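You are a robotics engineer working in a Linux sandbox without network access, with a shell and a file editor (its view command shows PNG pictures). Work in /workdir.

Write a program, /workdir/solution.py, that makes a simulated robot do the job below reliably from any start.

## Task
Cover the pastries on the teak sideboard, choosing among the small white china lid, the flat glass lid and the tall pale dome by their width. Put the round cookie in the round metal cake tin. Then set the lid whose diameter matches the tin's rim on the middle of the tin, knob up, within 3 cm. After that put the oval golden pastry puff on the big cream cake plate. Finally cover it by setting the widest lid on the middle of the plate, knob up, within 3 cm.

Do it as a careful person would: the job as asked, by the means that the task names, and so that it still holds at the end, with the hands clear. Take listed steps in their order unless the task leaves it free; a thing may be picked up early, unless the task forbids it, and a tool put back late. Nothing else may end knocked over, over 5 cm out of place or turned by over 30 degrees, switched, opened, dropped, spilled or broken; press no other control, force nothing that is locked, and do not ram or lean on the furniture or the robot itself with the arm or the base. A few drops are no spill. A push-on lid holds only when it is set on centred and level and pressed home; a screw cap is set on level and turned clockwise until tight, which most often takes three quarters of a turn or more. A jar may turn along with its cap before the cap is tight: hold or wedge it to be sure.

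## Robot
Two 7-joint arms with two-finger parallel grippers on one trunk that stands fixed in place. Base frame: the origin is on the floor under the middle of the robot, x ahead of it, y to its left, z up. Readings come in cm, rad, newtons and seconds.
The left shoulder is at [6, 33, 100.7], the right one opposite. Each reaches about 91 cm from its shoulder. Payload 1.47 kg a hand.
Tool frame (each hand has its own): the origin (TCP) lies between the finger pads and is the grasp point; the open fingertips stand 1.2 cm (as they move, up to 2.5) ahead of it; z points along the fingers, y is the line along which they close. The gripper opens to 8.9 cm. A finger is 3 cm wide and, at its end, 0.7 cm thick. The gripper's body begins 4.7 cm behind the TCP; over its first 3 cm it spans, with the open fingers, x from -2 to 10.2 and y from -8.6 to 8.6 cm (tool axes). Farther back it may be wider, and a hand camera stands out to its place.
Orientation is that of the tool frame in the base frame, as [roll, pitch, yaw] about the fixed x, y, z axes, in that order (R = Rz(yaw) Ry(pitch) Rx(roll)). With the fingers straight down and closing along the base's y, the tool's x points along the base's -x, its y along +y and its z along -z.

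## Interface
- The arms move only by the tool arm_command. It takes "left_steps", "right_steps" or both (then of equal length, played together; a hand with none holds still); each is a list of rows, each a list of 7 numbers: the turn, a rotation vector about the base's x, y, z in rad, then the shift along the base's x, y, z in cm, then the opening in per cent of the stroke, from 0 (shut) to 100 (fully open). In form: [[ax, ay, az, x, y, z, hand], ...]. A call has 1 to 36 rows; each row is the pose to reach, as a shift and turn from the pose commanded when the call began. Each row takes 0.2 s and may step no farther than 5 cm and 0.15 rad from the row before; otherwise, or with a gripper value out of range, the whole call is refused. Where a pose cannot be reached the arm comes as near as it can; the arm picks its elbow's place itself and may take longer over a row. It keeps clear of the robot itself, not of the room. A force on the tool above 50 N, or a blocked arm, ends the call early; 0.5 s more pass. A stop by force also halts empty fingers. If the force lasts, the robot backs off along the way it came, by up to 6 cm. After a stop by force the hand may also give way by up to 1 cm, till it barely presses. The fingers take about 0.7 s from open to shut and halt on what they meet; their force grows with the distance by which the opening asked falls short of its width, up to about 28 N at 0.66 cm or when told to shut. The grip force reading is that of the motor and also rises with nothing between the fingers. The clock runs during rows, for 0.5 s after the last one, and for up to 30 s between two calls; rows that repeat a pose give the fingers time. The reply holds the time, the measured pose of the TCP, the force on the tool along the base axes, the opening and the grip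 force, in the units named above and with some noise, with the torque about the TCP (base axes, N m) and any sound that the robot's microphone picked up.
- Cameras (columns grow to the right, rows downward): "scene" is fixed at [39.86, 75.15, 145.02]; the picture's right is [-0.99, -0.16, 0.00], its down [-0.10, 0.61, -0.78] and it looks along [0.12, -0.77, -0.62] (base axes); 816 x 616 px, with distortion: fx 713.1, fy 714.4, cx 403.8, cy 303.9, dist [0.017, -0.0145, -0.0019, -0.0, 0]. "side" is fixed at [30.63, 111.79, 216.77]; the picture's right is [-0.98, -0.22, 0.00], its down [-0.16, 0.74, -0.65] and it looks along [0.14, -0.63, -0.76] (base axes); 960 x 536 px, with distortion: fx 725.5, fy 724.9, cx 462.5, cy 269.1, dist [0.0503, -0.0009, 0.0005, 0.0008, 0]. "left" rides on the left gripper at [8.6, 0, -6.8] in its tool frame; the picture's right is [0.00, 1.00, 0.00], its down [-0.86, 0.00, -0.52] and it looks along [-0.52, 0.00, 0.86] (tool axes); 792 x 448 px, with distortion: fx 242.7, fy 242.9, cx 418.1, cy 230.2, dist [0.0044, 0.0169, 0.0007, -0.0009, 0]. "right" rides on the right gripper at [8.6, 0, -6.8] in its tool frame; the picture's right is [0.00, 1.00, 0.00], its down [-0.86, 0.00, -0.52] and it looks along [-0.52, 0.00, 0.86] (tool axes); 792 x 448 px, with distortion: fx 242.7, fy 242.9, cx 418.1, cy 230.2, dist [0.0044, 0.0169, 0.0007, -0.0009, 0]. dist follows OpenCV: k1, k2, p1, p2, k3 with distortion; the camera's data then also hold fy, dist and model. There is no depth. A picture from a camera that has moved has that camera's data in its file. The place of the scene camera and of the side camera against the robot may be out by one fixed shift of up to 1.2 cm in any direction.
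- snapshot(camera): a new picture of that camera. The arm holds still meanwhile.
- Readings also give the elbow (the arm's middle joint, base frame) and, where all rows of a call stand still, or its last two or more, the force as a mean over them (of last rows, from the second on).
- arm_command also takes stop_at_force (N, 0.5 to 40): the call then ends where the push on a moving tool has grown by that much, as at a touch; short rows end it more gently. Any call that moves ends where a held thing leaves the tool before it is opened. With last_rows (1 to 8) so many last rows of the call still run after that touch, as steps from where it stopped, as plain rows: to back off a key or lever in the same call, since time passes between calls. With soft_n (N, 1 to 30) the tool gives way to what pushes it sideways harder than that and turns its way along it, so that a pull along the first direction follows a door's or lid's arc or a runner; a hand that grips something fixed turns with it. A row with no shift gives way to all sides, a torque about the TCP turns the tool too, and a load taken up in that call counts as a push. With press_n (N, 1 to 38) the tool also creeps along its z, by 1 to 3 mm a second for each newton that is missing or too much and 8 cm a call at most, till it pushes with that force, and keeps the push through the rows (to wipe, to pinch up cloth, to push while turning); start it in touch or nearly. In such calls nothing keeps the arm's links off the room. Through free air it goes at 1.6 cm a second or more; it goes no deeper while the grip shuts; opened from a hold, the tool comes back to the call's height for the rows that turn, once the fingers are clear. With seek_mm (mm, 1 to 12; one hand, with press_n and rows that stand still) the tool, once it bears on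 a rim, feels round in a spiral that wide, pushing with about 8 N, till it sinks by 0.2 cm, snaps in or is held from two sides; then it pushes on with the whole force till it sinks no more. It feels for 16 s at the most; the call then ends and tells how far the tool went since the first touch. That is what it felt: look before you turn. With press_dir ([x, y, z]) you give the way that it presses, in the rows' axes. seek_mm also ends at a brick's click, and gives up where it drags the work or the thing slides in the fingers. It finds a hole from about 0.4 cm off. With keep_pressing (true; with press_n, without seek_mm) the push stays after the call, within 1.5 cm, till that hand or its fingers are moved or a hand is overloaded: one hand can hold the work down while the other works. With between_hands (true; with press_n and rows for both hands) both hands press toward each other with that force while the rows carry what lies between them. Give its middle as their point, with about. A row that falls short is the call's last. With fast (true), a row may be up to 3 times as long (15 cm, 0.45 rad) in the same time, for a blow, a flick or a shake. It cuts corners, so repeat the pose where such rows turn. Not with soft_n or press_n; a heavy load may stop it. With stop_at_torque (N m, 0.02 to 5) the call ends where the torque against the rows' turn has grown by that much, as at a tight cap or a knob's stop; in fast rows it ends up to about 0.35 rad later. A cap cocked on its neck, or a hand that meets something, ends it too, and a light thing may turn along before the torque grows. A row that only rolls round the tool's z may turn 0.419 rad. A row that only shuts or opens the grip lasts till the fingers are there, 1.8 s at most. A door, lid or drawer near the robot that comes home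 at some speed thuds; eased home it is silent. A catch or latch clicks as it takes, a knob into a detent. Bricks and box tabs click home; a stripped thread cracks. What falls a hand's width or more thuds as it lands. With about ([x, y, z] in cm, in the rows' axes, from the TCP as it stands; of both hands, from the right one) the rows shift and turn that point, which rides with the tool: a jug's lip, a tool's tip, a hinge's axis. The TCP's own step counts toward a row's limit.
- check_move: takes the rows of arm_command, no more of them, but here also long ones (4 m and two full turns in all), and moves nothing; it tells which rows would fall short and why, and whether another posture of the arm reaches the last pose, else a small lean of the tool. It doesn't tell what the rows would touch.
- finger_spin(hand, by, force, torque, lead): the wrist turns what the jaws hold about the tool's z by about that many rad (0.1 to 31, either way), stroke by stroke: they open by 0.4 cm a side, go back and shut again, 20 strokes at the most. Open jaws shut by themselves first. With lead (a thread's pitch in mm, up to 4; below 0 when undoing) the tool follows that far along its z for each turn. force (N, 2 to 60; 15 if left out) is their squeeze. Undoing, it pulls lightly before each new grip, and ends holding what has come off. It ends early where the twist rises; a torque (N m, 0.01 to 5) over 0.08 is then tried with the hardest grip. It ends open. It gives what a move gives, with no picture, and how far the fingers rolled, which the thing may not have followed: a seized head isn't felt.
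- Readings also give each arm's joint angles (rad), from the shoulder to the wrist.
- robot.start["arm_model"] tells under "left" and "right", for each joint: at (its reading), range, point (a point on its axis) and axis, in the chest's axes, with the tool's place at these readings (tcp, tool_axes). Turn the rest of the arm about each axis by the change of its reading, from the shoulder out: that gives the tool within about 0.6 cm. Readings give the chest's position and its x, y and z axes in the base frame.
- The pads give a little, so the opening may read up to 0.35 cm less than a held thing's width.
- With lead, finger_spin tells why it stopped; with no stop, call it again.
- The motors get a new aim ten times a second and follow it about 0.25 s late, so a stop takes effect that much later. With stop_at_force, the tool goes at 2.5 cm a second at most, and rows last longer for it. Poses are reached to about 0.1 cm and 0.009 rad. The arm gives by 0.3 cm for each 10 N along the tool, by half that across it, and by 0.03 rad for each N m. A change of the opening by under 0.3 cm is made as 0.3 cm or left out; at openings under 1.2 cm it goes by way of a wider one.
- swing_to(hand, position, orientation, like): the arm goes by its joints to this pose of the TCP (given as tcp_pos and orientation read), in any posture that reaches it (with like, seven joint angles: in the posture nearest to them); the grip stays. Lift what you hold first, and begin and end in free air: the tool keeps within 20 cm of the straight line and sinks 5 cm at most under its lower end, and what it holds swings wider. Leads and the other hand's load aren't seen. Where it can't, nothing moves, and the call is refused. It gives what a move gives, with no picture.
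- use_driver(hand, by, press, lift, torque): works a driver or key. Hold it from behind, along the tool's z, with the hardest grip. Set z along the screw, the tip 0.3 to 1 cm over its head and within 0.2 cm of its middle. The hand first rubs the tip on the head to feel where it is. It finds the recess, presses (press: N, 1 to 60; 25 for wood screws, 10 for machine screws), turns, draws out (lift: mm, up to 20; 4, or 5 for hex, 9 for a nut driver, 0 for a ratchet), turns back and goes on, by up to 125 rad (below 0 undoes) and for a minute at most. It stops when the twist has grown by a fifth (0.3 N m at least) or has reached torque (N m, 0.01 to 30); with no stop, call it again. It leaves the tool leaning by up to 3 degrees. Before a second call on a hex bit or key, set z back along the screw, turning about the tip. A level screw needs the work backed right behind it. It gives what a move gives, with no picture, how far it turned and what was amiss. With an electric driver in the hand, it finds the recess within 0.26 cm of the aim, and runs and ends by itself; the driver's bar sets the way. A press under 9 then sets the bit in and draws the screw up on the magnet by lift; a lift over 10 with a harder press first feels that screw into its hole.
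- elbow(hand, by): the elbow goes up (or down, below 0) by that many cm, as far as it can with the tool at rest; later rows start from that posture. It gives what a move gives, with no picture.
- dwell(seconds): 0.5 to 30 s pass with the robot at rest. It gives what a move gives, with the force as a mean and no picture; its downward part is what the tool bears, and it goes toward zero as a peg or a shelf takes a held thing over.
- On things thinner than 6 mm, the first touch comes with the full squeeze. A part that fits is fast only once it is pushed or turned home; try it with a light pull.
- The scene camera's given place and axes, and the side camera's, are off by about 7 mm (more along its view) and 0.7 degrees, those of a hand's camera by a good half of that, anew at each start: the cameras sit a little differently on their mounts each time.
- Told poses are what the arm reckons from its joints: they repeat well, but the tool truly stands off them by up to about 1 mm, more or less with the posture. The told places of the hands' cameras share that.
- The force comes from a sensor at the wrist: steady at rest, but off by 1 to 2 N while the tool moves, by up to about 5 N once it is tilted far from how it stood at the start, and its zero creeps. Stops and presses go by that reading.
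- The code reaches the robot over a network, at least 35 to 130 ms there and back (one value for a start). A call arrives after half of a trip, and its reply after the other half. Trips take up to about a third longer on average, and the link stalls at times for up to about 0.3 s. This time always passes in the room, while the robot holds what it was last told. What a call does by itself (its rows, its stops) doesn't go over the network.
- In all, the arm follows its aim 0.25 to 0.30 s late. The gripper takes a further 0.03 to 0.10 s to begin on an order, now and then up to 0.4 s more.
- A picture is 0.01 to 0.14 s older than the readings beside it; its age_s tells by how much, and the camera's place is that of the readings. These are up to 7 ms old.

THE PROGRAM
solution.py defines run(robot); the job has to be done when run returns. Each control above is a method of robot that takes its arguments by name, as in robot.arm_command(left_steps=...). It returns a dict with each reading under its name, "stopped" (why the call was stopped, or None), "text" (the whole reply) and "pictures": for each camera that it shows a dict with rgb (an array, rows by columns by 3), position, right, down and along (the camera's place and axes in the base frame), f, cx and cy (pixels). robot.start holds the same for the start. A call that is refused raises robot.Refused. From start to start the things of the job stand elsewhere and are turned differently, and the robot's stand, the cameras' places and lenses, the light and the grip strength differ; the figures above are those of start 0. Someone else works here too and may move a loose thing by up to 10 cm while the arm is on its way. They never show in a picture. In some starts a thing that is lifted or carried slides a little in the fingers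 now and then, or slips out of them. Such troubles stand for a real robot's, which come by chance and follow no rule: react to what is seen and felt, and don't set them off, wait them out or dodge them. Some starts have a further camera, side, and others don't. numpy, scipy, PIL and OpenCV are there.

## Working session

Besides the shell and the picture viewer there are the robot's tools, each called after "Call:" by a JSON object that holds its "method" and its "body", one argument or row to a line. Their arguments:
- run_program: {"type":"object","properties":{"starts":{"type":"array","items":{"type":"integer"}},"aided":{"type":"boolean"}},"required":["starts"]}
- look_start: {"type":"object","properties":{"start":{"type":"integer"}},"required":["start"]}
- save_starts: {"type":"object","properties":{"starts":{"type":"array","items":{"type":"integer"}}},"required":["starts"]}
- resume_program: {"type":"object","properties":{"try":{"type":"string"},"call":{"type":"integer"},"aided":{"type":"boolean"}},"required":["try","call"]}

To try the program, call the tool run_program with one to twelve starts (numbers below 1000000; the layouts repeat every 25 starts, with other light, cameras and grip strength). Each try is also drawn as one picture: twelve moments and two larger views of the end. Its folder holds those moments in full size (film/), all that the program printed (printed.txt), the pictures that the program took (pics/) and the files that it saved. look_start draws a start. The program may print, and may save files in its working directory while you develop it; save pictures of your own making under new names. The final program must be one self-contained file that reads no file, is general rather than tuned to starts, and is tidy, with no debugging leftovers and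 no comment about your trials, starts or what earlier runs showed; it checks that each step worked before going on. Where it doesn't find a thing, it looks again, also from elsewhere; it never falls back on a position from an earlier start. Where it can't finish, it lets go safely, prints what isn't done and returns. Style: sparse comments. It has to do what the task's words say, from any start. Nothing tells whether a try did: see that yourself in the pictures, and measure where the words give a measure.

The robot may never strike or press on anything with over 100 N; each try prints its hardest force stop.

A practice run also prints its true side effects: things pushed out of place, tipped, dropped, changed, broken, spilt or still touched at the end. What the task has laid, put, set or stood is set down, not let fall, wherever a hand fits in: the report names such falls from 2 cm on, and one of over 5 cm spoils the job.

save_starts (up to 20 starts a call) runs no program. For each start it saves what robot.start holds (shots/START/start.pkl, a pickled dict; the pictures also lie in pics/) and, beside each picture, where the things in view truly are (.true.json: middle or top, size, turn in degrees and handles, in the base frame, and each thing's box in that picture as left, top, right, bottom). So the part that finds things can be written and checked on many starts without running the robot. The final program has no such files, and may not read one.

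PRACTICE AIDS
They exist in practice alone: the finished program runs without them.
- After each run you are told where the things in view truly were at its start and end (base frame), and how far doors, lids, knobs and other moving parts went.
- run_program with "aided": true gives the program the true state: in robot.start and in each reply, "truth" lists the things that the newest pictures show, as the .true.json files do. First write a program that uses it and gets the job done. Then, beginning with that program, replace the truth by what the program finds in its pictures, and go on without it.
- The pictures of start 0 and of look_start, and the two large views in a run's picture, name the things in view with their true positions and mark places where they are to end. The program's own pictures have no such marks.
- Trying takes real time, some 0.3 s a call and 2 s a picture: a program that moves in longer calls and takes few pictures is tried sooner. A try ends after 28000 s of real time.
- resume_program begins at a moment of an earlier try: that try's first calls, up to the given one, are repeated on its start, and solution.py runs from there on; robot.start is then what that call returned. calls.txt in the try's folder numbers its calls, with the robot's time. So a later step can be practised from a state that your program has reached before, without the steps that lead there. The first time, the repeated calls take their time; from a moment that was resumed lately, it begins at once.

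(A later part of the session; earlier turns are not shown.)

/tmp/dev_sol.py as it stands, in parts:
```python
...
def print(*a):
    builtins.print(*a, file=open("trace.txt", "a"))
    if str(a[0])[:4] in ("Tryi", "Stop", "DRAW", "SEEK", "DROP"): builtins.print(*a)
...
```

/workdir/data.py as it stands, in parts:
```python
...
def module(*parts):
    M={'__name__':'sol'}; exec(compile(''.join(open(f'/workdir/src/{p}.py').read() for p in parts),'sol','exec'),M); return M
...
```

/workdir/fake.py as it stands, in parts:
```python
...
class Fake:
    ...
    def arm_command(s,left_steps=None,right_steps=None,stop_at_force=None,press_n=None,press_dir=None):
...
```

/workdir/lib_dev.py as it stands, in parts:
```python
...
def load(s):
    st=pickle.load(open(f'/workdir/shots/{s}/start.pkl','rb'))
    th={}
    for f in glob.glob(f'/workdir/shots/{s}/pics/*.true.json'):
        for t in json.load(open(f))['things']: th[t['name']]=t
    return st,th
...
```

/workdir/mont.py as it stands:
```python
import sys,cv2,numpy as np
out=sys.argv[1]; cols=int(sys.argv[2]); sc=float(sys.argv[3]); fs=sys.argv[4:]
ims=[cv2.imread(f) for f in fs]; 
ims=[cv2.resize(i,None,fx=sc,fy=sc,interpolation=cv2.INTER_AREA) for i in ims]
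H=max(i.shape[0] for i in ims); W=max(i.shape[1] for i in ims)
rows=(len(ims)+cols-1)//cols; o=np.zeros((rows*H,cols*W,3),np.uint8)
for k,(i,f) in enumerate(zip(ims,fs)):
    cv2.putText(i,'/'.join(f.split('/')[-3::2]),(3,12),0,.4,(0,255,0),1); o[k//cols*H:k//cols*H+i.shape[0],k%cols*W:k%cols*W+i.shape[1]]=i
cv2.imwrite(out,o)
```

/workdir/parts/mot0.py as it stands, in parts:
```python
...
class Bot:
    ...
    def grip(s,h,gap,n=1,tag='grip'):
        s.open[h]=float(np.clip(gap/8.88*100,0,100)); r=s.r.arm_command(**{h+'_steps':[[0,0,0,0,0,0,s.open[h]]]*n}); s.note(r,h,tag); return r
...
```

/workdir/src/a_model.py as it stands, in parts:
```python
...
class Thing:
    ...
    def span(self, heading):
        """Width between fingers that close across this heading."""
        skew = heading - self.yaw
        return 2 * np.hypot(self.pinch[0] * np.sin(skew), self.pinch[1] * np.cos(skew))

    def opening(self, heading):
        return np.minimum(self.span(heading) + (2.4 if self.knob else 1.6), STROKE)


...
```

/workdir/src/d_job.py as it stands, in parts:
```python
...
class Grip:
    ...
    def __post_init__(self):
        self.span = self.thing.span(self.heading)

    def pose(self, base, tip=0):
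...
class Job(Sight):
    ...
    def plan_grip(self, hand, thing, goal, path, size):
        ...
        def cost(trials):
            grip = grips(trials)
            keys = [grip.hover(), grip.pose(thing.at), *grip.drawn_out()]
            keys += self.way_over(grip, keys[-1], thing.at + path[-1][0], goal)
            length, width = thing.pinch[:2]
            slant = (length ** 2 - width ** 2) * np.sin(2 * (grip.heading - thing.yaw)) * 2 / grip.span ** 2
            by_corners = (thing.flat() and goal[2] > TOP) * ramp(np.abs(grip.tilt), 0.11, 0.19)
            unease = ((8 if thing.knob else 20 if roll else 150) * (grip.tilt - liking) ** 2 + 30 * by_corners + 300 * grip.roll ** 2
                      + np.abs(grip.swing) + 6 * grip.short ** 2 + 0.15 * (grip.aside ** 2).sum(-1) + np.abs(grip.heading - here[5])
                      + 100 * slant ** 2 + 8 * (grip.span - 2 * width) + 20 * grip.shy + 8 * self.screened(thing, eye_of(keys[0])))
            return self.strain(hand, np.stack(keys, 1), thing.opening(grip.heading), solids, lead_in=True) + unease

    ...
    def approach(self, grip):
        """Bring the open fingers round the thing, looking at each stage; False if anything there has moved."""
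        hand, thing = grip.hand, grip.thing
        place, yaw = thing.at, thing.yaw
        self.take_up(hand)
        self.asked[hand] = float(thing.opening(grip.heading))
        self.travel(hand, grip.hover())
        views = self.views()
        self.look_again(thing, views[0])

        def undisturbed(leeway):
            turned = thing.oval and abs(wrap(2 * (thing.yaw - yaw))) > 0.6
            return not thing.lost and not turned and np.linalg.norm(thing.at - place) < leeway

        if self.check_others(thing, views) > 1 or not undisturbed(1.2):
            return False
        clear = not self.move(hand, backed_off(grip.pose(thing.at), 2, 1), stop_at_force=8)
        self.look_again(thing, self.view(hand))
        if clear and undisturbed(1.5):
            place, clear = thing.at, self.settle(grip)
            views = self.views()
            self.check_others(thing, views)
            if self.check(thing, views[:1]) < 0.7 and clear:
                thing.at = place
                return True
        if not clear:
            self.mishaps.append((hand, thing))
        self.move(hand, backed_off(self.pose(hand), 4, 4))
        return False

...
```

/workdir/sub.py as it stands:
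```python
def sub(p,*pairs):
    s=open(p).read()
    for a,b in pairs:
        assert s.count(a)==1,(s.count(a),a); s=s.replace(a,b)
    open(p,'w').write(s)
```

Call:
{"method": "resume_program", "body": {
  "try": "036_start2021",
  "call": 78
}}

```text
start 2021: the program ran to its end; ended at 122 s after 8 calls; force stops 0; side effects: curry puff is still touched; picture: runs/045_start2021/film.png
truly, at the start (base frame, cm): cashew cookie middle [52.6, -20.1, 83.4], turned -178.0 degrees; round cake tin middle [54.0, -5.0, 86.0], turned -90.0 degrees; glass pot lid middle [74.0, -4.0, 85.2], turned -90.0 degrees; curry puff middle [51.7, -30.4, 84.3], turned 166.0 degrees; cake plate middle [58.0, 20.0, 83.9], turned -90.0 degrees; cake dome middle [67.7, -24.0, 89.5], turned -90.0 degrees; china mug lid middle [47.0, 37.0, 84.5], turned -90.0 degrees; drinking glass middle [56.0, 45.0, 88.8], turned -90.0 degrees; drinking glass middle [70.0, 37.0, 88.8], turned -90.0 degrees
truly, at the end (base frame, cm): cashew cookie middle [53.8, -5.2, 83.7], turned -177.0 degrees; round cake tin middle [54.0, -5.0, 86.0], turned -90.0 degrees; glass pot lid middle [54.0, -5.1, 91.2], turned -90.0 degrees; curry puff middle [51.7, -30.6, 84.3], turned 156.0 degrees; cake plate middle [58.0, 20.0, 83.9], turned -90.0 degrees; cake dome middle [67.7, -24.0, 89.5], turned -90.0 degrees; big black oven door middle [43.0, -62.4, 103.1], turned to 0.0 degrees (shut 0.0, open 88.0); thai tea box middle [52.8, -29.1, 52.1], turned -97.0 degrees; thai tea box middle [53.0, -15.4, 52.1], turned -82.0 degrees; pink towel middle [51.4, -66.0, 117.3], its own corners [[40.9, -33.8, 103.7], [42.0, -100.9, 104.9], [72.2, -98.2, 113.3], [72.1, -34.3, 113.0]],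 69% lying open; teak sideboard eighth door middle [42.0, -17.1, 45.7], turned to 0.0 degrees (shut 0.0, open 100.0); thai tea box middle [53.2, -2.1, 52.1], turned -82.0 degrees
truly, parts that move: big black oven door turns from 0 (shut) to 88 (open) degrees: 0 at the start, 0 to 0 on the way, 0 at the end; teak sideboard eighth door turns from 0 (shut) to 100 (open) degrees: 0 at the start, 0 to 0 on the way, 0 at the end
3.77 [51.08, -29.95, 86.34] F [0.0, 0.4, -0.3] gap 3.8 grip 0.1 None None
3.62 [51.08, -29.94, 86.34] F [0.0, 0.6, -0.3] gap 3.72 grip 2.1 None None
3.47 [51.09, -29.94, 86.35] F [0.0, 0.5, -0.1] gap 3.68 grip 4.1 None None
3.32 [51.09, -29.95, 86.37] F [-0.5, 1.1, 2.7] gap 3.6 grip 7.4 None None
```

```bash
cd /workdir; cat > solution.py <<'E'
def run(robot):
    h = "left"
    def gap(g, show=True):
        s = robot.arm_command(left_steps=[[0, 0, 0, 0, 0, 0, 100 * g / 8.88]])
        if show: print(round(g, 2), s["time"], s[h + "_tcp_pos"], "F", s[h + "_force"], "gap", s[h + "_finger_gap"], "grip", s[h + "_finger_force"], s.get("stopped"), s.get("heard"))
        return s[h + "_finger_force"]
    print(robot.start["text"])
    gap(3.55); gap(3.55)
E
```

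```text
(no output)
```

Call:
{"method": "resume_program", "body": {
  "try": "036_start2021",
  "call": 78
}}

```text
start 2021: the program ran to its end; ended at 115 s after 2 calls; force stops 0; side effects: curry puff broken; picture: runs/046_start2021/film.png
truly, at the start (base frame, cm): cashew cookie middle [52.6, -20.1, 83.4], turned -178.0 degrees; round cake tin middle [54.0, -5.0, 86.0], turned -90.0 degrees; glass pot lid middle [74.0, -4.0, 85.2], turned -90.0 degrees; curry puff middle [51.7, -30.4, 84.3], turned 166.0 degrees; cake plate middle [58.0, 20.0, 83.9], turned -90.0 degrees; cake dome middle [67.7, -24.0, 89.5], turned -90.0 degrees; china mug lid middle [47.0, 37.0, 84.5], turned -90.0 degrees; drinking glass middle [56.0, 45.0, 88.8], turned -90.0 degrees; drinking glass middle [70.0, 37.0, 88.8], turned -90.0 degrees
truly, at the end (base frame, cm): cashew cookie middle [53.8, -5.2, 83.7], turned -177.0 degrees; round cake tin middle [54.0, -5.0, 86.0], turned -90.0 degrees; glass pot lid middle [54.0, -5.1, 91.2], turned -90.0 degrees; curry puff middle [51.8, -30.5, 84.3], turned 155.0 degrees; cake plate middle [58.0, 20.0, 83.9], turned -90.0 degrees; cake dome middle [67.7, -24.0, 89.5], turned -90.0 degrees; big black oven door middle [43.0, -62.4, 103.1], turned to 0.0 degrees (shut 0.0, open 88.0); thai tea box middle [52.8, -29.1, 52.1], turned -97.0 degrees; thai tea box middle [53.0, -15.4, 52.1], turned -82.0 degrees; pink towel middle [51.4, -66.0, 117.3], its own corners [[40.9, -33.8, 103.7], [42.0, -100.9, 104.9], [72.2, -98.2, 113.3], [72.1, -34.3, 113.0]], 69% lying open; teak sideboard eighth door middle [42.0, -17.1, 45.7], turned to 0.0 degrees (shut 0.0, open 100.0); thai tea box middle [53.2, -2.1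, 52.1], turned -82.0 degrees
truly, parts that move: big black oven door turns from 0 (shut) to 88 (open) degrees: 0 at the start, 0 to 0 on the way, 0 at the end; teak sideboard eighth door turns from 0 (shut) to 100 (open) degrees: 0 at the start, 0 to 0 on the way, 0 at the end
time: 112.1
left_tcp_pos: [51.07, -29.94, 86.19]
left_orientation: [2.955, -0.735, -0.321]
left_force: [0.2, 0.3, -0.1]
left_mean force: [0.07, 0.56, 0.6]
left_ft_torque: [-0.04, 0.02, -0.03]
left_finger_gap: 3.92
left_finger_force: 0.1
left_joint angles: [1.182, 0.843, -0.302, 1.449, -0.445, 0.202, 1.072]
left_elbow: [16.98, 10.3, 116.5]
right_tcp_pos: [26.59, -35.48, 113.38]
right_orientation: [-3.142, -0.037, 2.798]
right_force: [0.1, 0.4, 0.2]
right_mean force: [0.06, 0.23, 0.2]
right_ft_torque: [-0.05, 0.02, 0.0]
right_finger_gap: 8.88
right_finger_force: 0.0
right_joint angles: [0.86, -1.014, -0.422, 2.187, -0.347, 1.927, -2.29]
right_elbow: [-6.9, -51.29, 120.31]
left joints allow a turn about the tool's z of: [4.538, -2.967]
chest position: [0.01, -0.01, 100.71]
chest axes: [[1.0, 0.0, 0.0], [0.0, 1.0, 0.0], [0.0, 0.0, 1.0]]
3.55 113.7 [51.16, -29.93, 86.25] F [0.0, 0.4, -0.1] gap 3.72 grip 0.1 stopped in row 1 (left hand): the held thing left the tool; the commanded pose is now the measured one None
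3.55 115.4 [51.18, -29.93, 86.38] F [0.0, 0.6, -0.2] gap 3.72 grip 0.1 None None
```

```bash
cd /workdir; sed -i 's/^    print(robot.start\["text"\])//; s/^    gap(3.55); gap(3.55)/    gap(4.5); gap(3.55); gap(4.2); gap(3.2)/' solution.py; tail -3 solution.py
```

```text
        return s[h + "_finger_force"]

    gap(4.5); gap(3.55); gap(4.2); gap(3.2)
```

Call:
{"method": "resume_program", "body": {
  "try": "036_start2021",
  "call": 78
}}

```text
start 2021: the program ran to its end; ended at 117 s after 4 calls; force stops 0; side effects: curry puff is still touched; picture: runs/047_start2021/film.png
truly, at the start (base frame, cm): cashew cookie middle [52.6, -20.1, 83.4], turned -178.0 degrees; round cake tin middle [54.0, -5.0, 86.0], turned -90.0 degrees; glass pot lid middle [74.0, -4.0, 85.2], turned -90.0 degrees; curry puff middle [51.7, -30.4, 84.3], turned 166.0 degrees; cake plate middle [58.0, 20.0, 83.9], turned -90.0 degrees; cake dome middle [67.7, -24.0, 89.5], turned -90.0 degrees; china mug lid middle [47.0, 37.0, 84.5], turned -90.0 degrees; drinking glass middle [56.0, 45.0, 88.8], turned -90.0 degrees; drinking glass middle [70.0, 37.0, 88.8], turned -90.0 degrees
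truly, at the end (base frame, cm): cashew cookie middle [53.8, -5.2, 83.7], turned -177.0 degrees; round cake tin middle [54.0, -5.0, 86.0], turned -90.0 degrees; glass pot lid middle [54.0, -5.1, 91.2], turned -90.0 degrees; curry puff middle [51.7, -30.6, 84.3], turned 154.0 degrees; cake plate middle [58.0, 20.0, 83.9], turned -90.0 degrees; cake dome middle [67.7, -24.0, 89.5], turned -90.0 degrees; big black oven door middle [43.0, -62.4, 103.1], turned to 0.0 degrees (shut 0.0, open 88.0); thai tea box middle [52.8, -29.1, 52.1], turned -97.0 degrees; thai tea box middle [53.0, -15.4, 52.1], turned -82.0 degrees; pink towel middle [51.4, -66.0, 117.3], its own corners [[40.9, -33.8, 103.7], [42.0, -100.9, 104.9], [72.2, -98.2, 113.3], [72.1, -34.3, 113.0]], 69% lying open; teak sideboard eighth door middle [42.0, -17.1, 45.7], turned to 0.0 degrees (shut 0.0, open 100.0); thai tea box middle [53.2, -2.1, 52.1], turned -82.0 degrees
truly, parts that move: big black oven door turns from 0 (shut) to 88 (open) degrees: 0 at the start, 0 to 0 on the way, 0 at the end; teak sideboard eighth door turns from 0 (shut) to 100 (open) degrees: 0 at the start, 0 to 0 on the way, 0 at the end
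4.5 113.2 [51.16, -29.94, 86.29] F [0.0, 0.1, -0.3] gap 4.52 grip 0.0 None None
3.55 114.2 [51.16, -29.94, 86.25] F [0.1, 0.3, 0.1] gap 3.64 grip 2.6 None None
4.2 116.0 [51.07, -29.98, 86.38] F [0.1, 0.5, -0.3] gap 4.2 grip 0.1 None None
3.2 117.0 [51.07, -29.96, 86.38] F [0.1, 0.7, -0.5] gap 3.52 grip 9.5 None None
```

```bash
cd /workdir; sed -i 's/^    gap(4.5).*/    robot.dwell(seconds=1); gap(3.6); gap(3.25)/' solution.py; tail -1 solution.py
```

```text
    robot.dwell(seconds=1); gap(3.6); gap(3.25)
```

Call:
{"method": "resume_program", "body": {
  "try": "036_start2021",
  "call": 78
}}

```text
start 2021: the program ran to its end; ended at 117 s after 3 calls; force stops 0; side effects: curry puff is still touched; picture: runs/048_start2021/film.png
truly, at the start (base frame, cm): cashew cookie middle [52.6, -20.1, 83.4], turned -178.0 degrees; round cake tin middle [54.0, -5.0, 86.0], turned -90.0 degrees; glass pot lid middle [74.0, -4.0, 85.2], turned -90.0 degrees; curry puff middle [51.7, -30.4, 84.3], turned 166.0 degrees; cake plate middle [58.0, 20.0, 83.9], turned -90.0 degrees; cake dome middle [67.7, -24.0, 89.5], turned -90.0 degrees; china mug lid middle [47.0, 37.0, 84.5], turned -90.0 degrees; drinking glass middle [56.0, 45.0, 88.8], turned -90.0 degrees; drinking glass middle [70.0, 37.0, 88.8], turned -90.0 degrees
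truly, at the end (base frame, cm): cashew cookie middle [53.8, -5.2, 83.7], turned -177.0 degrees; round cake tin middle [54.0, -5.0, 86.0], turned -90.0 degrees; glass pot lid middle [54.0, -5.1, 91.2], turned -90.0 degrees; curry puff middle [51.6, -30.5, 84.3], turned 155.0 degrees; cake plate middle [58.0, 20.0, 83.9], turned -90.0 degrees; cake dome middle [67.7, -24.0, 89.5], turned -90.0 degrees; big black oven door middle [43.0, -62.4, 103.1], turned to 0.0 degrees (shut 0.0, open 88.0); thai tea box middle [52.8, -29.1, 52.1], turned -97.0 degrees; thai tea box middle [53.0, -15.4, 52.1], turned -82.0 degrees; pink towel middle [51.4, -66.0, 117.3], its own corners [[40.9, -33.8, 103.7], [42.0, -100.9, 104.9], [72.2, -98.2, 113.3], [72.1, -34.3, 113.0]], 69% lying open; teak sideboard eighth door middle [42.0, -17.1, 45.7], turned to 0.0 degrees (shut 0.0, open 100.0); thai tea box middle [53.2, -2.1, 52.1], turned -82.0 degrees
truly, parts that move: big black oven door turns from 0 (shut) to 88 (open) degrees: 0 at the start, 0 to 0 on the way, 0 at the end; teak sideboard eighth door turns from 0 (shut) to 100 (open) degrees: 0 at the start, 0 to 0 on the way, 0 at the end
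3.6 115.1 [51.08, -29.96, 86.25] F [0.3, 0.4, 0.4] gap 3.68 grip 2.5 None None
3.25 117.5 [51.08, -29.95, 86.32] F [0.0, 0.6, -0.4] gap 3.52 grip 9.0 None None
```

```bash
cd /workdir; grep -n "opening(\|\.span(" src/[a-d]_*.py src/aided_tail.py fake.py ckfake.py | cut -c1-220; cat > /tmp/e.py <<'E'
from sub import sub
sub('src/d_job.py',('''        self.span = self.thing.span(self.heading)
''','''        self.facing = self.heading + np.arctan(np.tan(self.roll) * np.sin(self.tilt))     # of the pads, seen from above
        self.span = self.thing.span(self.facing)
'''),('np.sin(2 * (grip.heading - thing.yaw))','np.sin(2 * (grip.facing - thing.yaw))'),
('np.stack(keys, 1), thing.opening(grip.heading), solids','np.stack(keys, 1), thing.opening(grip.facing), solids'),
('float(thing.opening(grip.heading))','float(thing.opening(grip.facing))'))
E
PYTHONPATH=. python /tmp/e.py; ./build.sh; python - <<'E'
import numpy as np
from data import module
M=module('a_model')
for r,t,h in ((-.186,.735,-.321),(.2,-.5,1.0),(.25,.9,2.)):
    y=M['tool_axes'](np.array([0,0,0,r,t,h]))[:,1]; print(np.arctan2(y[1],y[0])+np.pi/2, h+np.arctan(np.tan(r)*np.sin(t)))
E
cat fq.sh; ./fq.sh 2>&1 | tail -32
```

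```text
src/a_model.py:108:    def opening(self, heading):
src/a_model.py:109:        return np.minimum(self.span(heading) + (2.4 if self.knob else 1.6), STROKE)
src/d_job.py:17:        self.span = self.thing.span(self.heading)
src/d_job.py:128:            return self.strain(hand, np.stack(keys, 1), thing.opening(grip.heading), solids, lead_in=True) + unease
src/d_job.py:158:                upright = grip_pose(thing, places[:, -1], 0, 0.1, trials[:, 2], thing.span(0), 0)[:, None]
src/d_job.py:159:                cost += 2 * np.min([self.strain(hand, upright, thing.opening(0), solids, lead_in=True) for hand in HANDS], 0, initial=40)
src/d_job.py:193:        self.asked[hand] = float(thing.opening(grip.heading))
src/aided_tail.py:10:        fr, miss = arm.follow(self.joints(hand), P); mid, rad = arm.spheres([f[:, skip:] for f in fr], np.reshape(thing.opening(g.heading), (1, 1))); out = []
fake.py:38:                        if t.pinch and np.linalg.norm(t.at+[0,0,t.pinch[2]]-p)<3 and g<t.span(hd): s.held[h]=(t,R.T@(t.at+[0,0,t.pinch[2]]-p),t.yaw-hd); g=t.span(hd); s.R0=R; s.at0=t.at
1197 solution.py
-0.4465243253415663 -0.4465243253415664
0.9031198721560789 0.9031198721560791
2.1974111348479197 2.1974111348479197
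#!/bin/bash
export OMP_NUM_THREADS=1 OPENBLAS_NUM_THREADS=1
cd /workdir; python fake.py -q "$@" $(seq 0 12) > /tmp/f1.txt 2>&1 & python fake.py -q "$@" $(seq 13 24) > /tmp/f2.txt 2>&1; wait; cat /tmp/f1.txt /tmp/f2.txt | paste - - | sed 's/  */ /g; s/\t//; s/glass lid/gl/g; s/cookie/ck/g; s/[(),'"'"']/ /g; s/  */ /g'
== 0 t=109 cpu=4 furn 1.2 0 b0 gl t41 thing 1.2 tin arm 14.1 left b27/15 t63 puff brink 4.8 puff roof 0.5 over 1.9 gl plate side 1.7 dome tin ck l10 | gl l13 | puff l13 | dome l2 |
== 1 t=119 cpu=5 furn 0.8 2 b5 - t0 thing 0.9 tin arm 6.6 left b27/15 t69 puff brink 4.3 puff roof 0.5 over 1.9 gl plate side 1.7 dome tin ck l24 | gl l15 | puff l12 | dome l2 |
== 2 t=133 cpu=10 furn 0.8 0 b20 gl t47 held thing 0.8 tin arm 12.4 left b27/15 t84 puff brink 6.9 puff roof 0.5 over 1.9 gl plate side 1.7 dome tin ck l20 | gl l77 | puff l37! | CLEAR puff 7 | puff l37! | puff l10 | dome l1 |
== 3 t=109 cpu=5 furn 1.4 0 b0 gl t44 held thing 1.2 tin arm 12.7 right b15/5 t0 - brink 4.2 puff roof 0.5 over 1.9 gl plate side 1.7 dome tin ck l10 | gl l13 | puff l24 | dome l2 |
== 4 t=110 cpu=5 furn -0.4 2 b8 - t0 thing 1.2 tin arm 13.2 left b27/15 t60 puff brink 10.0 puff roof 0.5 over 1.9 gl plate side 1.8 dome tin ck l16 | gl l13 | puff l13 | dome l0 |
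== 5 t=127 cpu=8 furn 1.1 0 b20 gl t43 held thing 1.2 dome arm 17.4 left b27/15 t80 puff brink 6.9 puff roof 0.5 over 1.9 gl plate side 1.7 dome tin ck l12 | gl l12 | puff l25! | CLEAR puff 7 | puff l24! | puff l5 | dome l1 |
== 6 t=112 cpu=3 furn 1.2 0 b0 gl t45 thing 0.8 tin arm 13.2 left b27/15 t62 puff brink 5.1 puff roof 0.5 over 1.9 gl plate side 1.7 dome tin ck l17 | gl l14 | puff l12 | dome l0 |
== 7 t=131 cpu=5 furn 1.1 3 b5 - t0 thing 1.2 tin arm 11.5 left b27/15 t83 puff brink 4.7 ck roof 0.5 over 1.9 gl plate side 1.7 dome tin ck l11 | gl l13 | puff l39! | CLEAR puff 6 | puff l35! | puff l9 | dome l2 |
== 8 t=131 cpu=6 furn 1.2 0 b0 gl t42 thing 1.2 tin arm 12.9 left b27/15 t64 puff brink 4.7 puff roof 0.5 over 1.9 gl plate side 1.7 dome tin ck l10 | gl l13 | puff l40! | CLEAR puff 8 | puff l39! | puff l7 | dome l2 |
== 9 t=109 cpu=4 furn 0.0 3 b5 - t0 thing 0.6 dome arm 7.2 left b27/15 t14 ck brink 3.5 ck roof 0.5 over 1.9 gl plate side 1.7 dome tin ck l12 | gl l12 | puff l25 | dome l0 |
== 10 t=144 cpu=16 furn 0.2 0 b20 gl t47 held thing 0.2 dome arm 24.1 left b5/15 t0 - brink 5.5 ck roof 0.1 over 1.8 gl plate side 0.8 gl tin ck r81 | CLEAR ck 1 | gl r112! | CLEAR gl 4 | gl r29 | gl r14 | puff r82! | CLEAR puff 8 | puff r100! | puff r46! | CLEAR puff 1 | dome r1 |
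== 11 t=137 cpu=5 furn 0.5 0 b0 gl t47 thing 0.6 tin arm 17.4 right b15/5 t1 - brink 6.8 puff roof 0.5 over 1.9 gl plate side 1.7 dome tin ck l29 | gl l16 | puff l37! | CLEAR puff 7 | puff l39! | puff l10 | dome l1 |
== 12 t=136 cpu=7 furn 1.2 0 b0 gl t72 held thing 0.9 tin arm 9.3 left b27/15 t35 ck brink 3.8 puff roof 0.5 over 1.9 gl plate side 1.8 dome tin ck l63 | CLEAR ck 6 | ck l33 | ck l9 | gl l14 | puff l10 | dome l1 |
== 13 t=108 cpu=4 furn 1.0 0 b20 gl t44 held thing 1.2 tin arm 9.2 left b27/15 t10 ck brink 6.1 puff roof 0.5 over 1.9 gl plate side 1.9 dome tin ck l17 | gl l13 | puff l15 | dome l0 |
== 14 t=111 cpu=4 furn -0.1 2 b5 - t0 thing 1.2 tin arm 12.6 left b27/15 t60 puff brink 4.1 ck roof 0.5 over 1.9 gl plate side 1.7 dome tin ck l11 | gl l13 | puff l14 | dome l3 |
== 15 t=133 cpu=7 furn 1.4 0 b0 gl t70 held thing 0.8 tin arm 6.5 left b26/15 t84 puff brink 5.0 puff roof 0.5 over 1.9 gl plate side 1.7 dome tin ck l47 | CLEAR ck 5 | ck l35 | ck l9 | gl l13 | puff l22 | dome l2 |
== 16 t=113 cpu=5 furn 1.3 0 b0 gl t47 held thing 0.8 tin arm 11.9 right b15/5 t0 - brink 5.5 puff roof 0.5 over 1.9 gl plate side 1.7 dome tin ck l24 | gl l14 | puff l15 | dome l2 |
== 17 t=130 cpu=7 furn 1.2 0 b0 gl t41 thing 1.2 tin arm 10.8 left b27/15 t64 puff brink 4.2 puff roof 0.5 over 1.9 gl plate side 1.8 dome tin ck l10 | gl l13 | puff l34! | CLEAR puff 7 | puff l34! | puff l8 | dome l2 |
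== 18 t=127 cpu=7 furn 1.2 0 b20 gl t41 thing 1.2 tin arm 11.2 left b27/15 t76 puff brink 6.9 puff roof 0.5 over 1.9 gl plate side 1.7 dome tin ck l10 | gl l13 | puff l27! | CLEAR puff 7 | puff l26! | puff l5 | dome l2 |
== 19 t=138 cpu=8 furn 0.2 0 b0 gl t64 thing 0.3 tin arm 22.3 left b27/15 t33 ck brink 5.8 ck roof 0.5 over 2.0 gl plate side 1.7 dome tin ck l65 | CLEAR ck 5 | ck l34 | ck l25 | gl l37 | puff l22 | dome r7 |
== 20 t=112 cpu=3 furn 1.3 0 b0 gl t45 held thing 1.0 dome arm 8.0 left b27/15 t63 puff brink 6.4 puff roof 0.5 over 1.9 gl plate side 1.7 dome tin ck l22 | gl l13 | puff l14 | dome l3 |
== 21 t=112 cpu=4 furn 0.1 1 b15 puff t68 thing 0.7 dome arm 4.5 left b26/15 t62 puff brink 9.7 puff roof 0.5 over 1.9 gl plate side 1.7 dome tin ck l25 | gl l14 | puff l38 | dome l0 |
== 22 t=128 cpu=6 furn 1.2 0 b0 gl t41 thing 0.1 dome arm 9.7 left b27/15 t75 puff brink 4.6 ck roof 0.5 over 1.9 gl plate side 1.8 dome tin ck l10 | gl l12 | puff l41! | CLEAR puff 9 | puff l41! | puff l5 | dome l3 |
== 23 t=129 cpu=6 furn -0.6 2 b9 - t0 thing 0.8 dome arm 13.2 left b26/15 t76 puff brink 3.9 ck roof 0.5 over 1.9 gl plate side 1.7 dome tin ck l10 | gl l12 | puff l57! | CLEAR puff 9 | puff l57! | puff l7 | dome l1 |
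== 24 t=111 cpu=3 furn 1.2 0 b20 gl t45 thing 0.8 tin arm 11.9 left b27/15 t62 puff brink 8.1 puff roof 0.5 over 1.9 gl plate side 1.8 dome tin ck l20 | gl l14 | puff l12 | dome l1 |
```

Call:
{"method": "run_program", "body": {
  "starts": [3010,3035,3021,3046]
}}

```text
start 3010: the program ran to its end; ended at 193 s after 142 calls; force stops 0; side effects: none; picture: runs/049_start3010/film.png
truly, at the start (base frame, cm): cashew cookie middle [28.6, -43.6, 83.4], turned 121.0 degrees; round cake tin middle [45.3, -38.2, 86.0], turned -135.0 degrees; glass pot lid middle [60.1, -51.6, 85.2], turned -135.0 degrees; curry puff middle [22.4, -50.3, 84.3], turned 108.0 degrees; cake plate middle [65.8, -23.3, 83.9], turned -135.0 degrees; cake dome middle [41.6, -61.3, 89.5], turned -135.0 degrees
truly, at the end (base frame, cm): cashew cookie middle [45.3, -37.9, 83.7], turned 175.0 degrees; round cake tin middle [45.3, -38.2, 86.0], turned -135.0 degrees; glass pot lid middle [45.4, -37.7, 91.2], turned -179.0 degrees; curry puff middle [65.9, -23.0, 85.1], turned 168.0 degrees; cake plate middle [65.8, -23.3, 83.9], turned -135.0 degrees; cake dome middle [65.9, -23.2, 90.5], turned -125.0 degrees
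truly, parts that move: back blind slat turns from -2 (shut) to 70 (open) degrees: 0 at the start, 0 to 0 on the way, 0 at the end; back blind slat turns from -2 (shut) to 70 (open) degrees: 0 at the start, 0 to 0 on the way, 0 at the end; back blind slat turns from -2 (shut) to 70 (open) degrees: 0 at the start, 0 to 0 on the way, 0 at the end; back blind slat turns from -2 (shut) to 70 (open) degrees: 0 at the start, 0 to 0 on the way, 0 at the end; teak sideboard eighth door turns from 0 (shut) to 100 (open) degrees: 0 at the start, 0 to 0 on the way, 0 at the end; big black oven door turns from 0 (shut) to 88 (open) degrees: 0 at the start, 0 to 0 on the way, 0 at the end; back blind slat turns from -2 (shut) to 70 (open) degrees: 0 at the start, 0 to 0 on the way, 0 at the end; back blind slat turns from -2 (shut) to 70 (open) degrees: 0 at the start, 0 to 0 on the way, 0 at the end

start 3035: the program ran to its end; ended at 299 s after 204 calls; force stops 1, the hardest at 77 N; side effects: cake tin was pushed out of place; picture: runs/049_start3035/film.png
truly, at the start (base frame, cm): cashew cookie middle [28.6, -43.6, 83.4], turned 121.0 degrees; round cake tin middle [45.3, -38.2, 86.0], turned -135.0 degrees; glass pot lid middle [60.1, -51.6, 85.2], turned -135.0 degrees; curry puff middle [22.4, -50.3, 84.3], turned 108.0 degrees; cake plate middle [65.8, -23.3, 83.9], turned -135.0 degrees; cake dome middle [41.6, -61.3, 89.5], turned -135.0 degrees; china mug lid middle [70.0, -3.5, 84.5], turned -135.0 degrees; back blind slat middle [55.8, -67.2, 145.5], turned to 0.0 degrees (shut -2.0, open 70.0); back blind slat middle [61.2, -61.8, 145.5], turned to 0.0 degrees (shut -2.0, open 70.0)
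truly, at the end (base frame, cm): cashew cookie middle [23.6, -47.1, 83.7], turned -167.0 degrees; round cake tin middle [23.8, -47.1, 86.0], turned -135.0 degrees; glass pot lid middle [23.7, -46.1, 91.2], turned -145.0 degrees; curry puff middle [51.1, -32.4, 84.3], turned -148.0 degrees; cake plate middle [65.8, -23.3, 83.9], turned -135.0 degrees; cake dome middle [41.4, -61.5, 89.5], turned -134.0 degrees; china mug lid middle [70.0, -3.5, 84.5], turned -135.0 degrees; drinking glass middle [86.3, -19.8, 88.8], turned -135.0 degrees
truly, parts that move: back blind slat turns from -2 (shut) to 70 (open) degrees: 0 at the start, 0 to 0 on the way, 0 at the end; back blind slat turns from -2 (shut) to 70 (open) degrees: 0 at the start, 0 to 0 on the way, 0 at the end; teak sideboard eighth door turns from 0 (shut) to 100 (open) degrees: 0 at the start, 0 to 0 on the way, 0 at the end; big black oven door turns from 0 (shut) to 88 (open) degrees: 0 at the start, 0 to 0 on the way, 0 at the end; back blind slat turns from -2 (shut) to 70 (open) degrees: 0 at the start, 0 to 0 on the way, 0 at the end; back blind slat turns from -2 (shut) to 70 (open) degrees: 0 at the start, 0 to 0 on the way, 0 at the end; back blind slat turns from -2 (shut) to 70 (open) degrees: 0 at the start, 0 to 0 on the way, 0 at the end
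Trying again: stopped in row 20 (right hand): the held thing left the tool; the commanded pose is now the measured one
Trying again: the puff is out of reach
Trying again: the puff is out of reach
Trying again: the puff is out of reach
Trying again: the puff is out of reach
Trying again: the puff is out of reach
Trying again: the puff is out of reach
Stopped: the puff could not be brought to the plate. Not done: puff onto the plate; widest lid on the plate.

start 3021: the program ran to its end; ended at 307 s after 244 calls; force stops 1, the hardest at 50 N; side effects: none; picture: runs/049_start3021/film.png
truly, at the start (base frame, cm): cashew cookie middle [52.6, -20.1, 83.4], turned -178.0 degrees; round cake tin middle [54.0, -5.0, 86.0], turned -90.0 degrees; glass pot lid middle [74.0, -4.0, 85.2], turned -90.0 degrees; curry puff middle [51.7, -30.4, 84.3], turned 166.0 degrees; cake plate middle [58.0, 20.0, 83.9], turned -90.0 degrees; cake dome middle [67.7, -24.0, 89.5], turned -90.0 degrees; china mug lid middle [47.0, 37.0, 84.5], turned -90.0 degrees
truly, at the end (base frame, cm): cashew cookie middle [54.2, -5.2, 83.7], turned -180.0 degrees; round cake tin middle [54.0, -5.0, 86.0], turned -90.0 degrees; glass pot lid middle [54.2, -5.0, 91.2], turned -90.0 degrees; curry puff middle [58.4, 19.6, 85.1], turned 156.0 degrees; cake plate middle [58.0, 20.0, 83.9], turned -90.0 degrees; cake dome middle [58.2, 19.8, 90.5], turned -57.0 degrees; china mug lid middle [47.0, 37.0, 84.5], turned -90.0 degrees; drinking glass middle [56.0, 45.0, 88.8], turned -90.0 degrees; back blind slat middle [82.0, -2.8, 145.5], turned to 0.0 degrees (shut -2.0, open 70.0); back blind slat middle [82.0, 4.9, 145.5], turned to -0.0 degrees (shut -2.0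, open 70.0); back blind slat middle [82.0, -10.4, 145.5], turned to 0.0 degrees (shut -2.0, open 70.0)
truly, parts that move: big black oven door turns from 0 (shut) to 88 (open) degrees: 0 at the start, 0 to 0 on the way, 0 at the end; back blind slat turns from -2 (shut) to 70 (open) degrees: 0 at the start, 0 to 0 on the way, 0 at the end; back blind slat turns from -2 (shut) to 70 (open) degrees: 0 at the start, 0 to 0 on the way, -0 at the end; teak sideboard eighth door turns from 0 (shut) to 100 (open) degrees: 0 at the start, 0 to 0 on the way, 0 at the end; back blind slat turns from -2 (shut) to 70 (open) degrees: 0 at the start, 0 to 0 on the way, 0 at the end
Trying again: the place for the puff is out of reach

start 3046: the program ran to its end; ended at 295 s after 232 calls; force stops 0; side effects: none; picture: runs/049_start3046/film.png
truly, at the start (base frame, cm): cashew cookie middle [52.6, -20.1, 83.4], turned -178.0 degrees; round cake tin middle [54.0, -5.0, 86.0], turned -90.0 degrees; glass pot lid middle [74.0, -4.0, 85.2], turned -90.0 degrees; curry puff middle [51.7, -30.4, 84.3], turned 166.0 degrees; cake plate middle [58.0, 20.0, 83.9], turned -90.0 degrees; cake dome middle [67.7, -24.0, 89.5], turned -90.0 degrees; china mug lid middle [47.0, 37.0, 84.5], turned -90.0 degrees; drinking glass middle [56.0, 45.0, 88.8], turned -90.0 degrees; big black oven door middle [43.0, -62.3, 103.1], turned to 0.0 degrees (shut 0.0, open 88.0)
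truly, at the end (base frame, cm): cashew cookie middle [54.2, -4.9, 83.7], turned -173.0 degrees; round cake tin middle [54.0, -5.0, 86.0], turned -90.0 degrees; glass pot lid middle [54.2, -4.9, 91.2], turned -90.0 degrees; curry puff middle [58.2, 20.0, 85.1], turned -123.0 degrees; cake plate middle [58.0, 20.0, 83.9], turned -90.0 degrees; cake dome middle [58.2, 20.1, 90.5], turned -65.0 degrees; china mug lid middle [47.0, 37.0, 84.5], turned -90.0 degrees; drinking glass middle [56.0, 45.0, 88.8], turned -90.0 degrees; back blind slat middle [82.0, -2.8, 145.5], turned to 0.0 degrees (shut -2.0, open 70.0); back blind slat middle [82.0, 4.9, 145.5], turned to 0.0 degrees (shut -2.0, open 70.0); back blind slat middle [82.0, -10.4, 145.5], turned to 0.0 degrees (shut -2.0, open 70.0)
truly, parts that move: big black oven door turns from 0 (shut) to 88 (open) degrees: 0 at the start, 0 to 0 on the way, 0 at the end; back blind slat turns from -2 (shut) to 70 (open) degrees: 0 at the start, 0 to 0 on the way, 0 at the end; back blind slat turns from -2 (shut) to 70 (open) degrees: 0 at the start, 0 to 0 on the way, 0 at the end; back blind slat turns from -2 (shut) to 70 (open) degrees: 0 at the start, 0 to 0 on the way, 0 at the end; teak sideboard eighth door turns from 0 (shut) to 100 (open) degrees: 0 at the start, 0 to 0 on the way, 0 at the end; back blind slat turns from -2 (shut) to 70 (open) degrees: 0 at the start, 0 to 0 on the way, 0 at the end; back blind slat turns from -2 (shut) to 70 (open) degrees: 0 at the start, 0 to 0 on the way, 0 at the end
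```

View /workdir/runs/049_start3035/film.png

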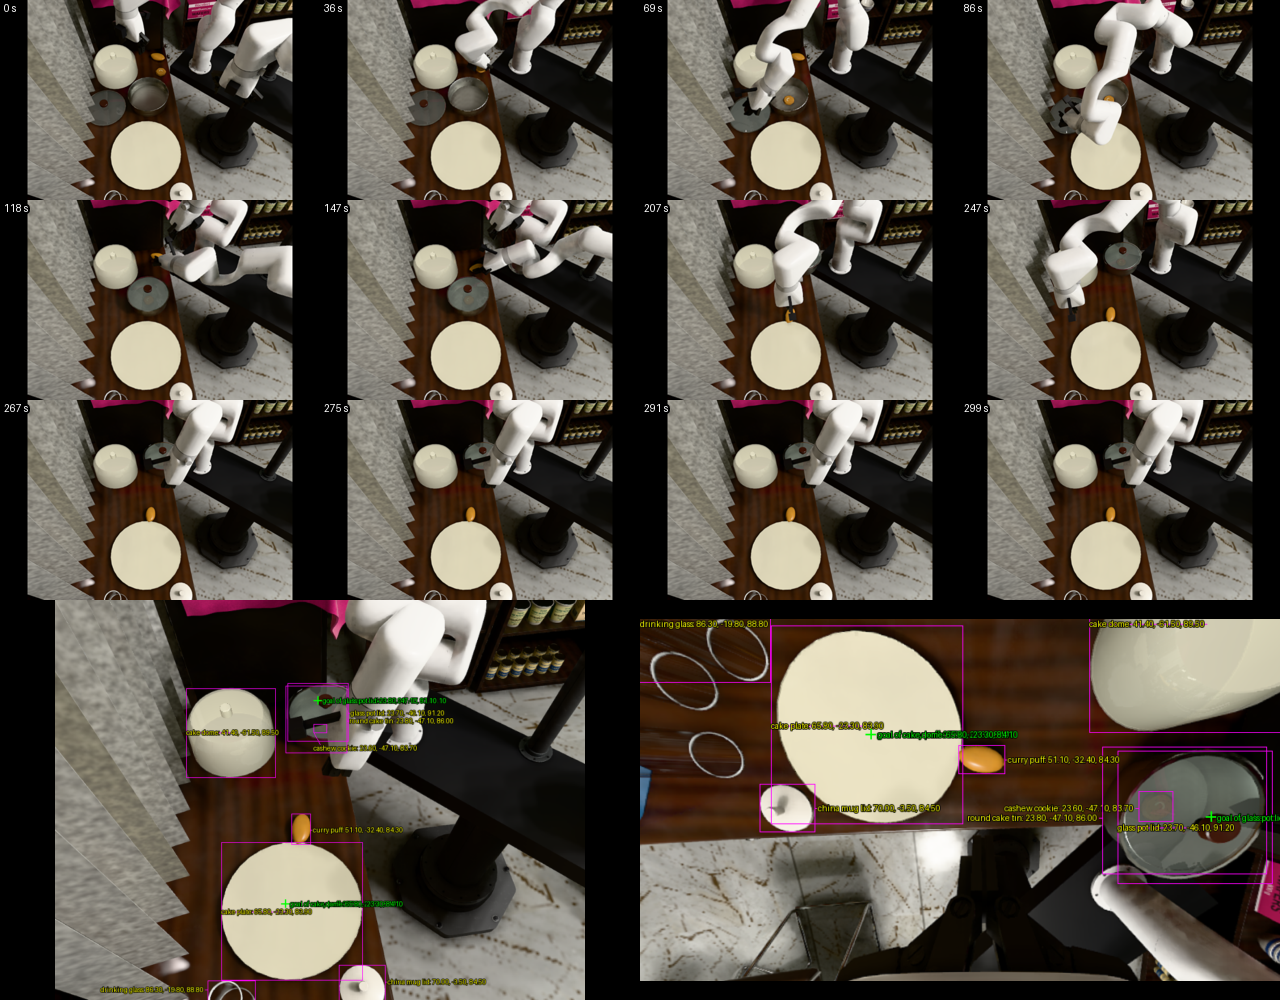

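```bash
cd /workdir; cp solution.py bak/solution_049.py; rm -rf bak/src_049; cp -r src bak/src_049; cat runs/049_start3035/calls.txt | awk '{printf "%s:%s%s ", $1, $2, substr($4,1,1)}'; echo; ls runs/049_start3035/pics | grep png | tr '\n' ' ' | sed 's/.png//g'; cat rp.py | head -40
```

```text
1:8.4a 2:13.1a 3:13.1s 4:21.1a 5:21.1s 6:21.2s 7:21.3s 8:25.6a 9:25.6s 10:27.4a 11:29.6a 12:30.3a 13:30.4s 14:30.5s 15:30.6s 16:32.1a 17:33.6a 18:34.7a 19:35.9a 20:40.1a 21:40.1s 22:40.2s 23:40.3s 24:43.3a 25:45.4a 26:46.6a 27:47.5a 28:48.7a 29:48.7s 30:48.9s 31:49.0s 32:55.4a 33:55.4s 34:55.5s 35:55.6s 36:59.6a 37:59.7s 38:61.7a 39:61.7s 40:61.8s 41:61.9s 42:64.5a 43:65.3a 44:66.2a 45:68.8a 46:69.8a 47:70.9a 48:72.7a 49:73.6a 50:74.9a 51:75.0s 52:75.0s 53:75.1s 54:80.6a 55:80.7s 56:80.8s 57:80.8s 58:84.3a 59:84.3s 60:86.3a 61:86.4s 62:86.5s 63:86.6s 64:88.8a 65:89.9a 66:93.9a 67:96.8a 68:96.9s 69:97.0s 70:97.0s 71:98.3a 72:99.4a 73:101.1a 74:102.0a 75:103.2a 76:103.2s 77:103.3s 78:103.4s 79:111.4a 80:117.6a 81:117.7s 82:117.8s 83:117.9s 84:122.3a 85:122.3s 86:124.5a 87:124.6s 88:124.7s 89:124.8s 90:126.1a 91:127.3a 92:128.1a 93:129.0a 94:130.8a 95:132.2a 96:133.4a 97:134.2a 98:139.4a 99:141.1a 100:143.1a 101:146.0a 102:146.9a 103:147.7a 104:147.7s 105:147.8s 106:147.9s 107:157.4a 108:159.9a 109:159.9s 110:160.0s 111:160.1s 112:163.7a 113:163.8s 114:165.8a 115:165.8s 116:165.9s 117:166.0s 118:167.4a 119:168.4a 120:169.4a 121:170.3a 122:171.3a 123:172.8a 124:173.8a 125:175.3a 126:176.7a 127:177.9a 128:179.5a 129:184.1a 130:190.1a 131:191.3a 132:192.2a 133:193.4a 134:193.4s 135:193.5s 136:193.6s 137:203.3a 138:206.8a 139:211.6a 140:217.3a 141:218.5a 142:218.5s 143:218.6s 144:218.7s 145:226.0a 146:226.0s 147:226.1s 148:226.2s 149:227.7s 150:227.8s 151:227.8s 152:235.3a 153:240.1a 154:245.6a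 155:246.8a 156:246.8s 157:246.9s 158:247.0s 159:251.8a 160:251.9s 161:251.9s 162:252.0s 163:258.9a 164:258.9s 165:259.0s 166:259.1s 167:259.8s 168:259.9s 169:260.0s 170:266.5a 171:266.5s 172:266.6s 173:266.7s 174:267.3s 175:267.4s 176:267.5s 177:274.3a 178:274.3s 179:274.5s 180:274.6s 181:275.1s 182:275.2s 183:275.3s 184:282.1a 185:282.2s 186:282.3s 187:282.4s 188:283.0s 189:283.1s 190:283.2s 191:290.3a 192:290.3s 193:290.4s 194:290.5s 195:291.1s 196:291.2s 197:291.2s 198:298.1a 199:298.1s 200:298.2s 201:298.3s 202:298.9s 203:299.0s 204:299.1s 
000_left 000_right 000_scene 000_side 004_right 007_right 008_scene 009_side 011_right 016_right 017_scene 018_side 025_right 026_scene 027_side 034_right 035_scene 036_side 039_right 040_scene 041_side 043_right 046_right 047_scene 048_side 060_right 061_scene 062_side 065_right 066_scene 067_side 069_right 072_right 073_scene 074_side 080_right 081_scene 082_side 089_right 090_scene 091_side 096_left 097_scene 098_side 100_left 103_left 104_scene 105_side 123_left 124_scene 125_side 129_right 130_scene 131_side 133_right 135_right 136_scene 137_side 156_right 157_scene 158_side 166_right 167_scene 168_side 170_right 171_scene 172_side 173_right 174_scene 175_side 181_right 182_scene 183_side 185_right 186_scene 187_side 189_right 190_scene 191_side 192_right 193_scene 194_side 196_right 197_scene 198_side 199_right 200_scene 201_side 203_right 204_scene 205_side 206_right 207_scene 208_side 210_right 211_scene 212_side 213_right 214_scene 215_side 217_right 218_scene 219_side 220_right 221_scene 222_side 224_right 225_scene 226_side 227_right 228_scene 229_side """Rebuild the program's state at logged pictures of a run."""
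import glob,os,pickle,types,numpy as np,cv2,time
from data import module,TRUE
from lib_dev import load
np.set_printoptions(precision=2,suppress=True,linewidth=200)
M=module('a_model','b_view','c_motion','c_sight','d_job'); globals().update({k:v for k,v in M.items() if k[0]!='_'})
st0=load(0)[0]
def log(run):
    d='/workdir/runs/'+run; L=pickle.load(open(d+'/views.pkl','rb')); F=sorted(glob.glob(d+'/pics/*.png'),key=lambda f:int(os.path.basename(f).split('_')[0]))
    F=[f for f in F if not os.path.basename(f).startswith('000')]; k=0
    for l in L:
        if l['start']: l['file']=f"{d}/pics/000_{l['cam']}.png"
        else: l['file']=F[k]; k+=1; assert l['cam'] in l['file']
    return L
def picture(l): return dict(l['pic'],rgb=cv2.imread(l['file'])[:,:,::-1].copy())
def at(L,ns,side=True):
    S=Job(types.SimpleNamespace(start=dict(st0,pictures={l['cam']:picture(l) for l in L if l['start']})))
    G=[l for l in L if l['n'] in ns and not l['start']]; l=G[-1]; S.reading=l['reading']; S.errors=l['errors']; S.trust=dict.fromkeys(HANDS,1); S.room=Room(*l['room'])
    for t in S.things:
        s,lost=l['known'][t.name]
        if s is not False: t.settle(s)
        t.lost=lost
    S.by={t.name:t for t in S.things}; S.held=l['held'] and types.SimpleNamespace(thing=S.by[l['held']]); S.truth=l['truth']
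    return S,[S.view(l['cam'],picture(l)) for l in G if side or l['cam']!='side'],G
def draw(l,view,thing,state,col=(0,255,0),im=None):
    im=cv2.imread(l['file']) if im is None else im
    for rings in ([thing.rings]+([[(0,thing.knob[0],thing.pinch[2])]] if thing.knob else [])):
        cv2.polylines(im,[view.pixels(outline(rings,state[None],view.eye,np.array([0.]),48)[0,:,0]).astype(np.int32)],True,col,1)
    return im
def mont(ims,cols,sc=1,out='m.png'):
    ims=[cv2.resize(i,None,fx=sc,fy=sc,interpolation=cv2.INTER_AREA) for i in ims]; H=max(i.shape[0] for i in ims); W=max(i.shape[1] for i in ims)
    o=np.zeros((-(-len(ims)//cols)*H,cols*W,3),np.uint8)
    for k,i in enumerate(ims): o[k//cols*H:k//cols*H+i.shape[0],k%cols*W:k%cols*W+i.shape[1]]=i
    cv2.imwrite('/workdir/'+out,o)
```

```bash
cd /workdir; P=runs/049_start3035/pics; python mont.py m.png 4 0.55 $P/124_scene.png $P/130_scene.png $P/136_scene.png $P/157_scene.png $P/123_left.png $P/129_right.png $P/135_right.png $P/156_right.png $P/125_side.png $P/131_side.png $P/137_side.png $P/158_side.png; python - <<'E'
import json,numpy as np
for n in ('123_left','129_right','133_right','135_right','156_right','166_right'):
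    p=json.load(open(f'/workdir/runs/049_start3035/pics/{n}.json')); print(n,np.round(p['position'],1),np.round(p['along'],2))
E
```

```text
123_left [ 26.8 -44.6  97.1] [ 0.26 -0.36 -0.9 ]
129_right [ 27.7 -44.7 105.5] [ 0.05 -0.08 -1.  ]
133_right [ 25.3 -45.4  99.2] [ 0.05 -0.08 -1.  ]
135_right [ 24.5 -45.8  96.4] [ 0.04 -0.09 -1.  ]
156_right [ 31.2 -42.5 107.4] [ 0.1  -0.07 -0.99]
166_right [ 67.3 -36.8 100.2] [-0.35 -0.37 -0.86]
```

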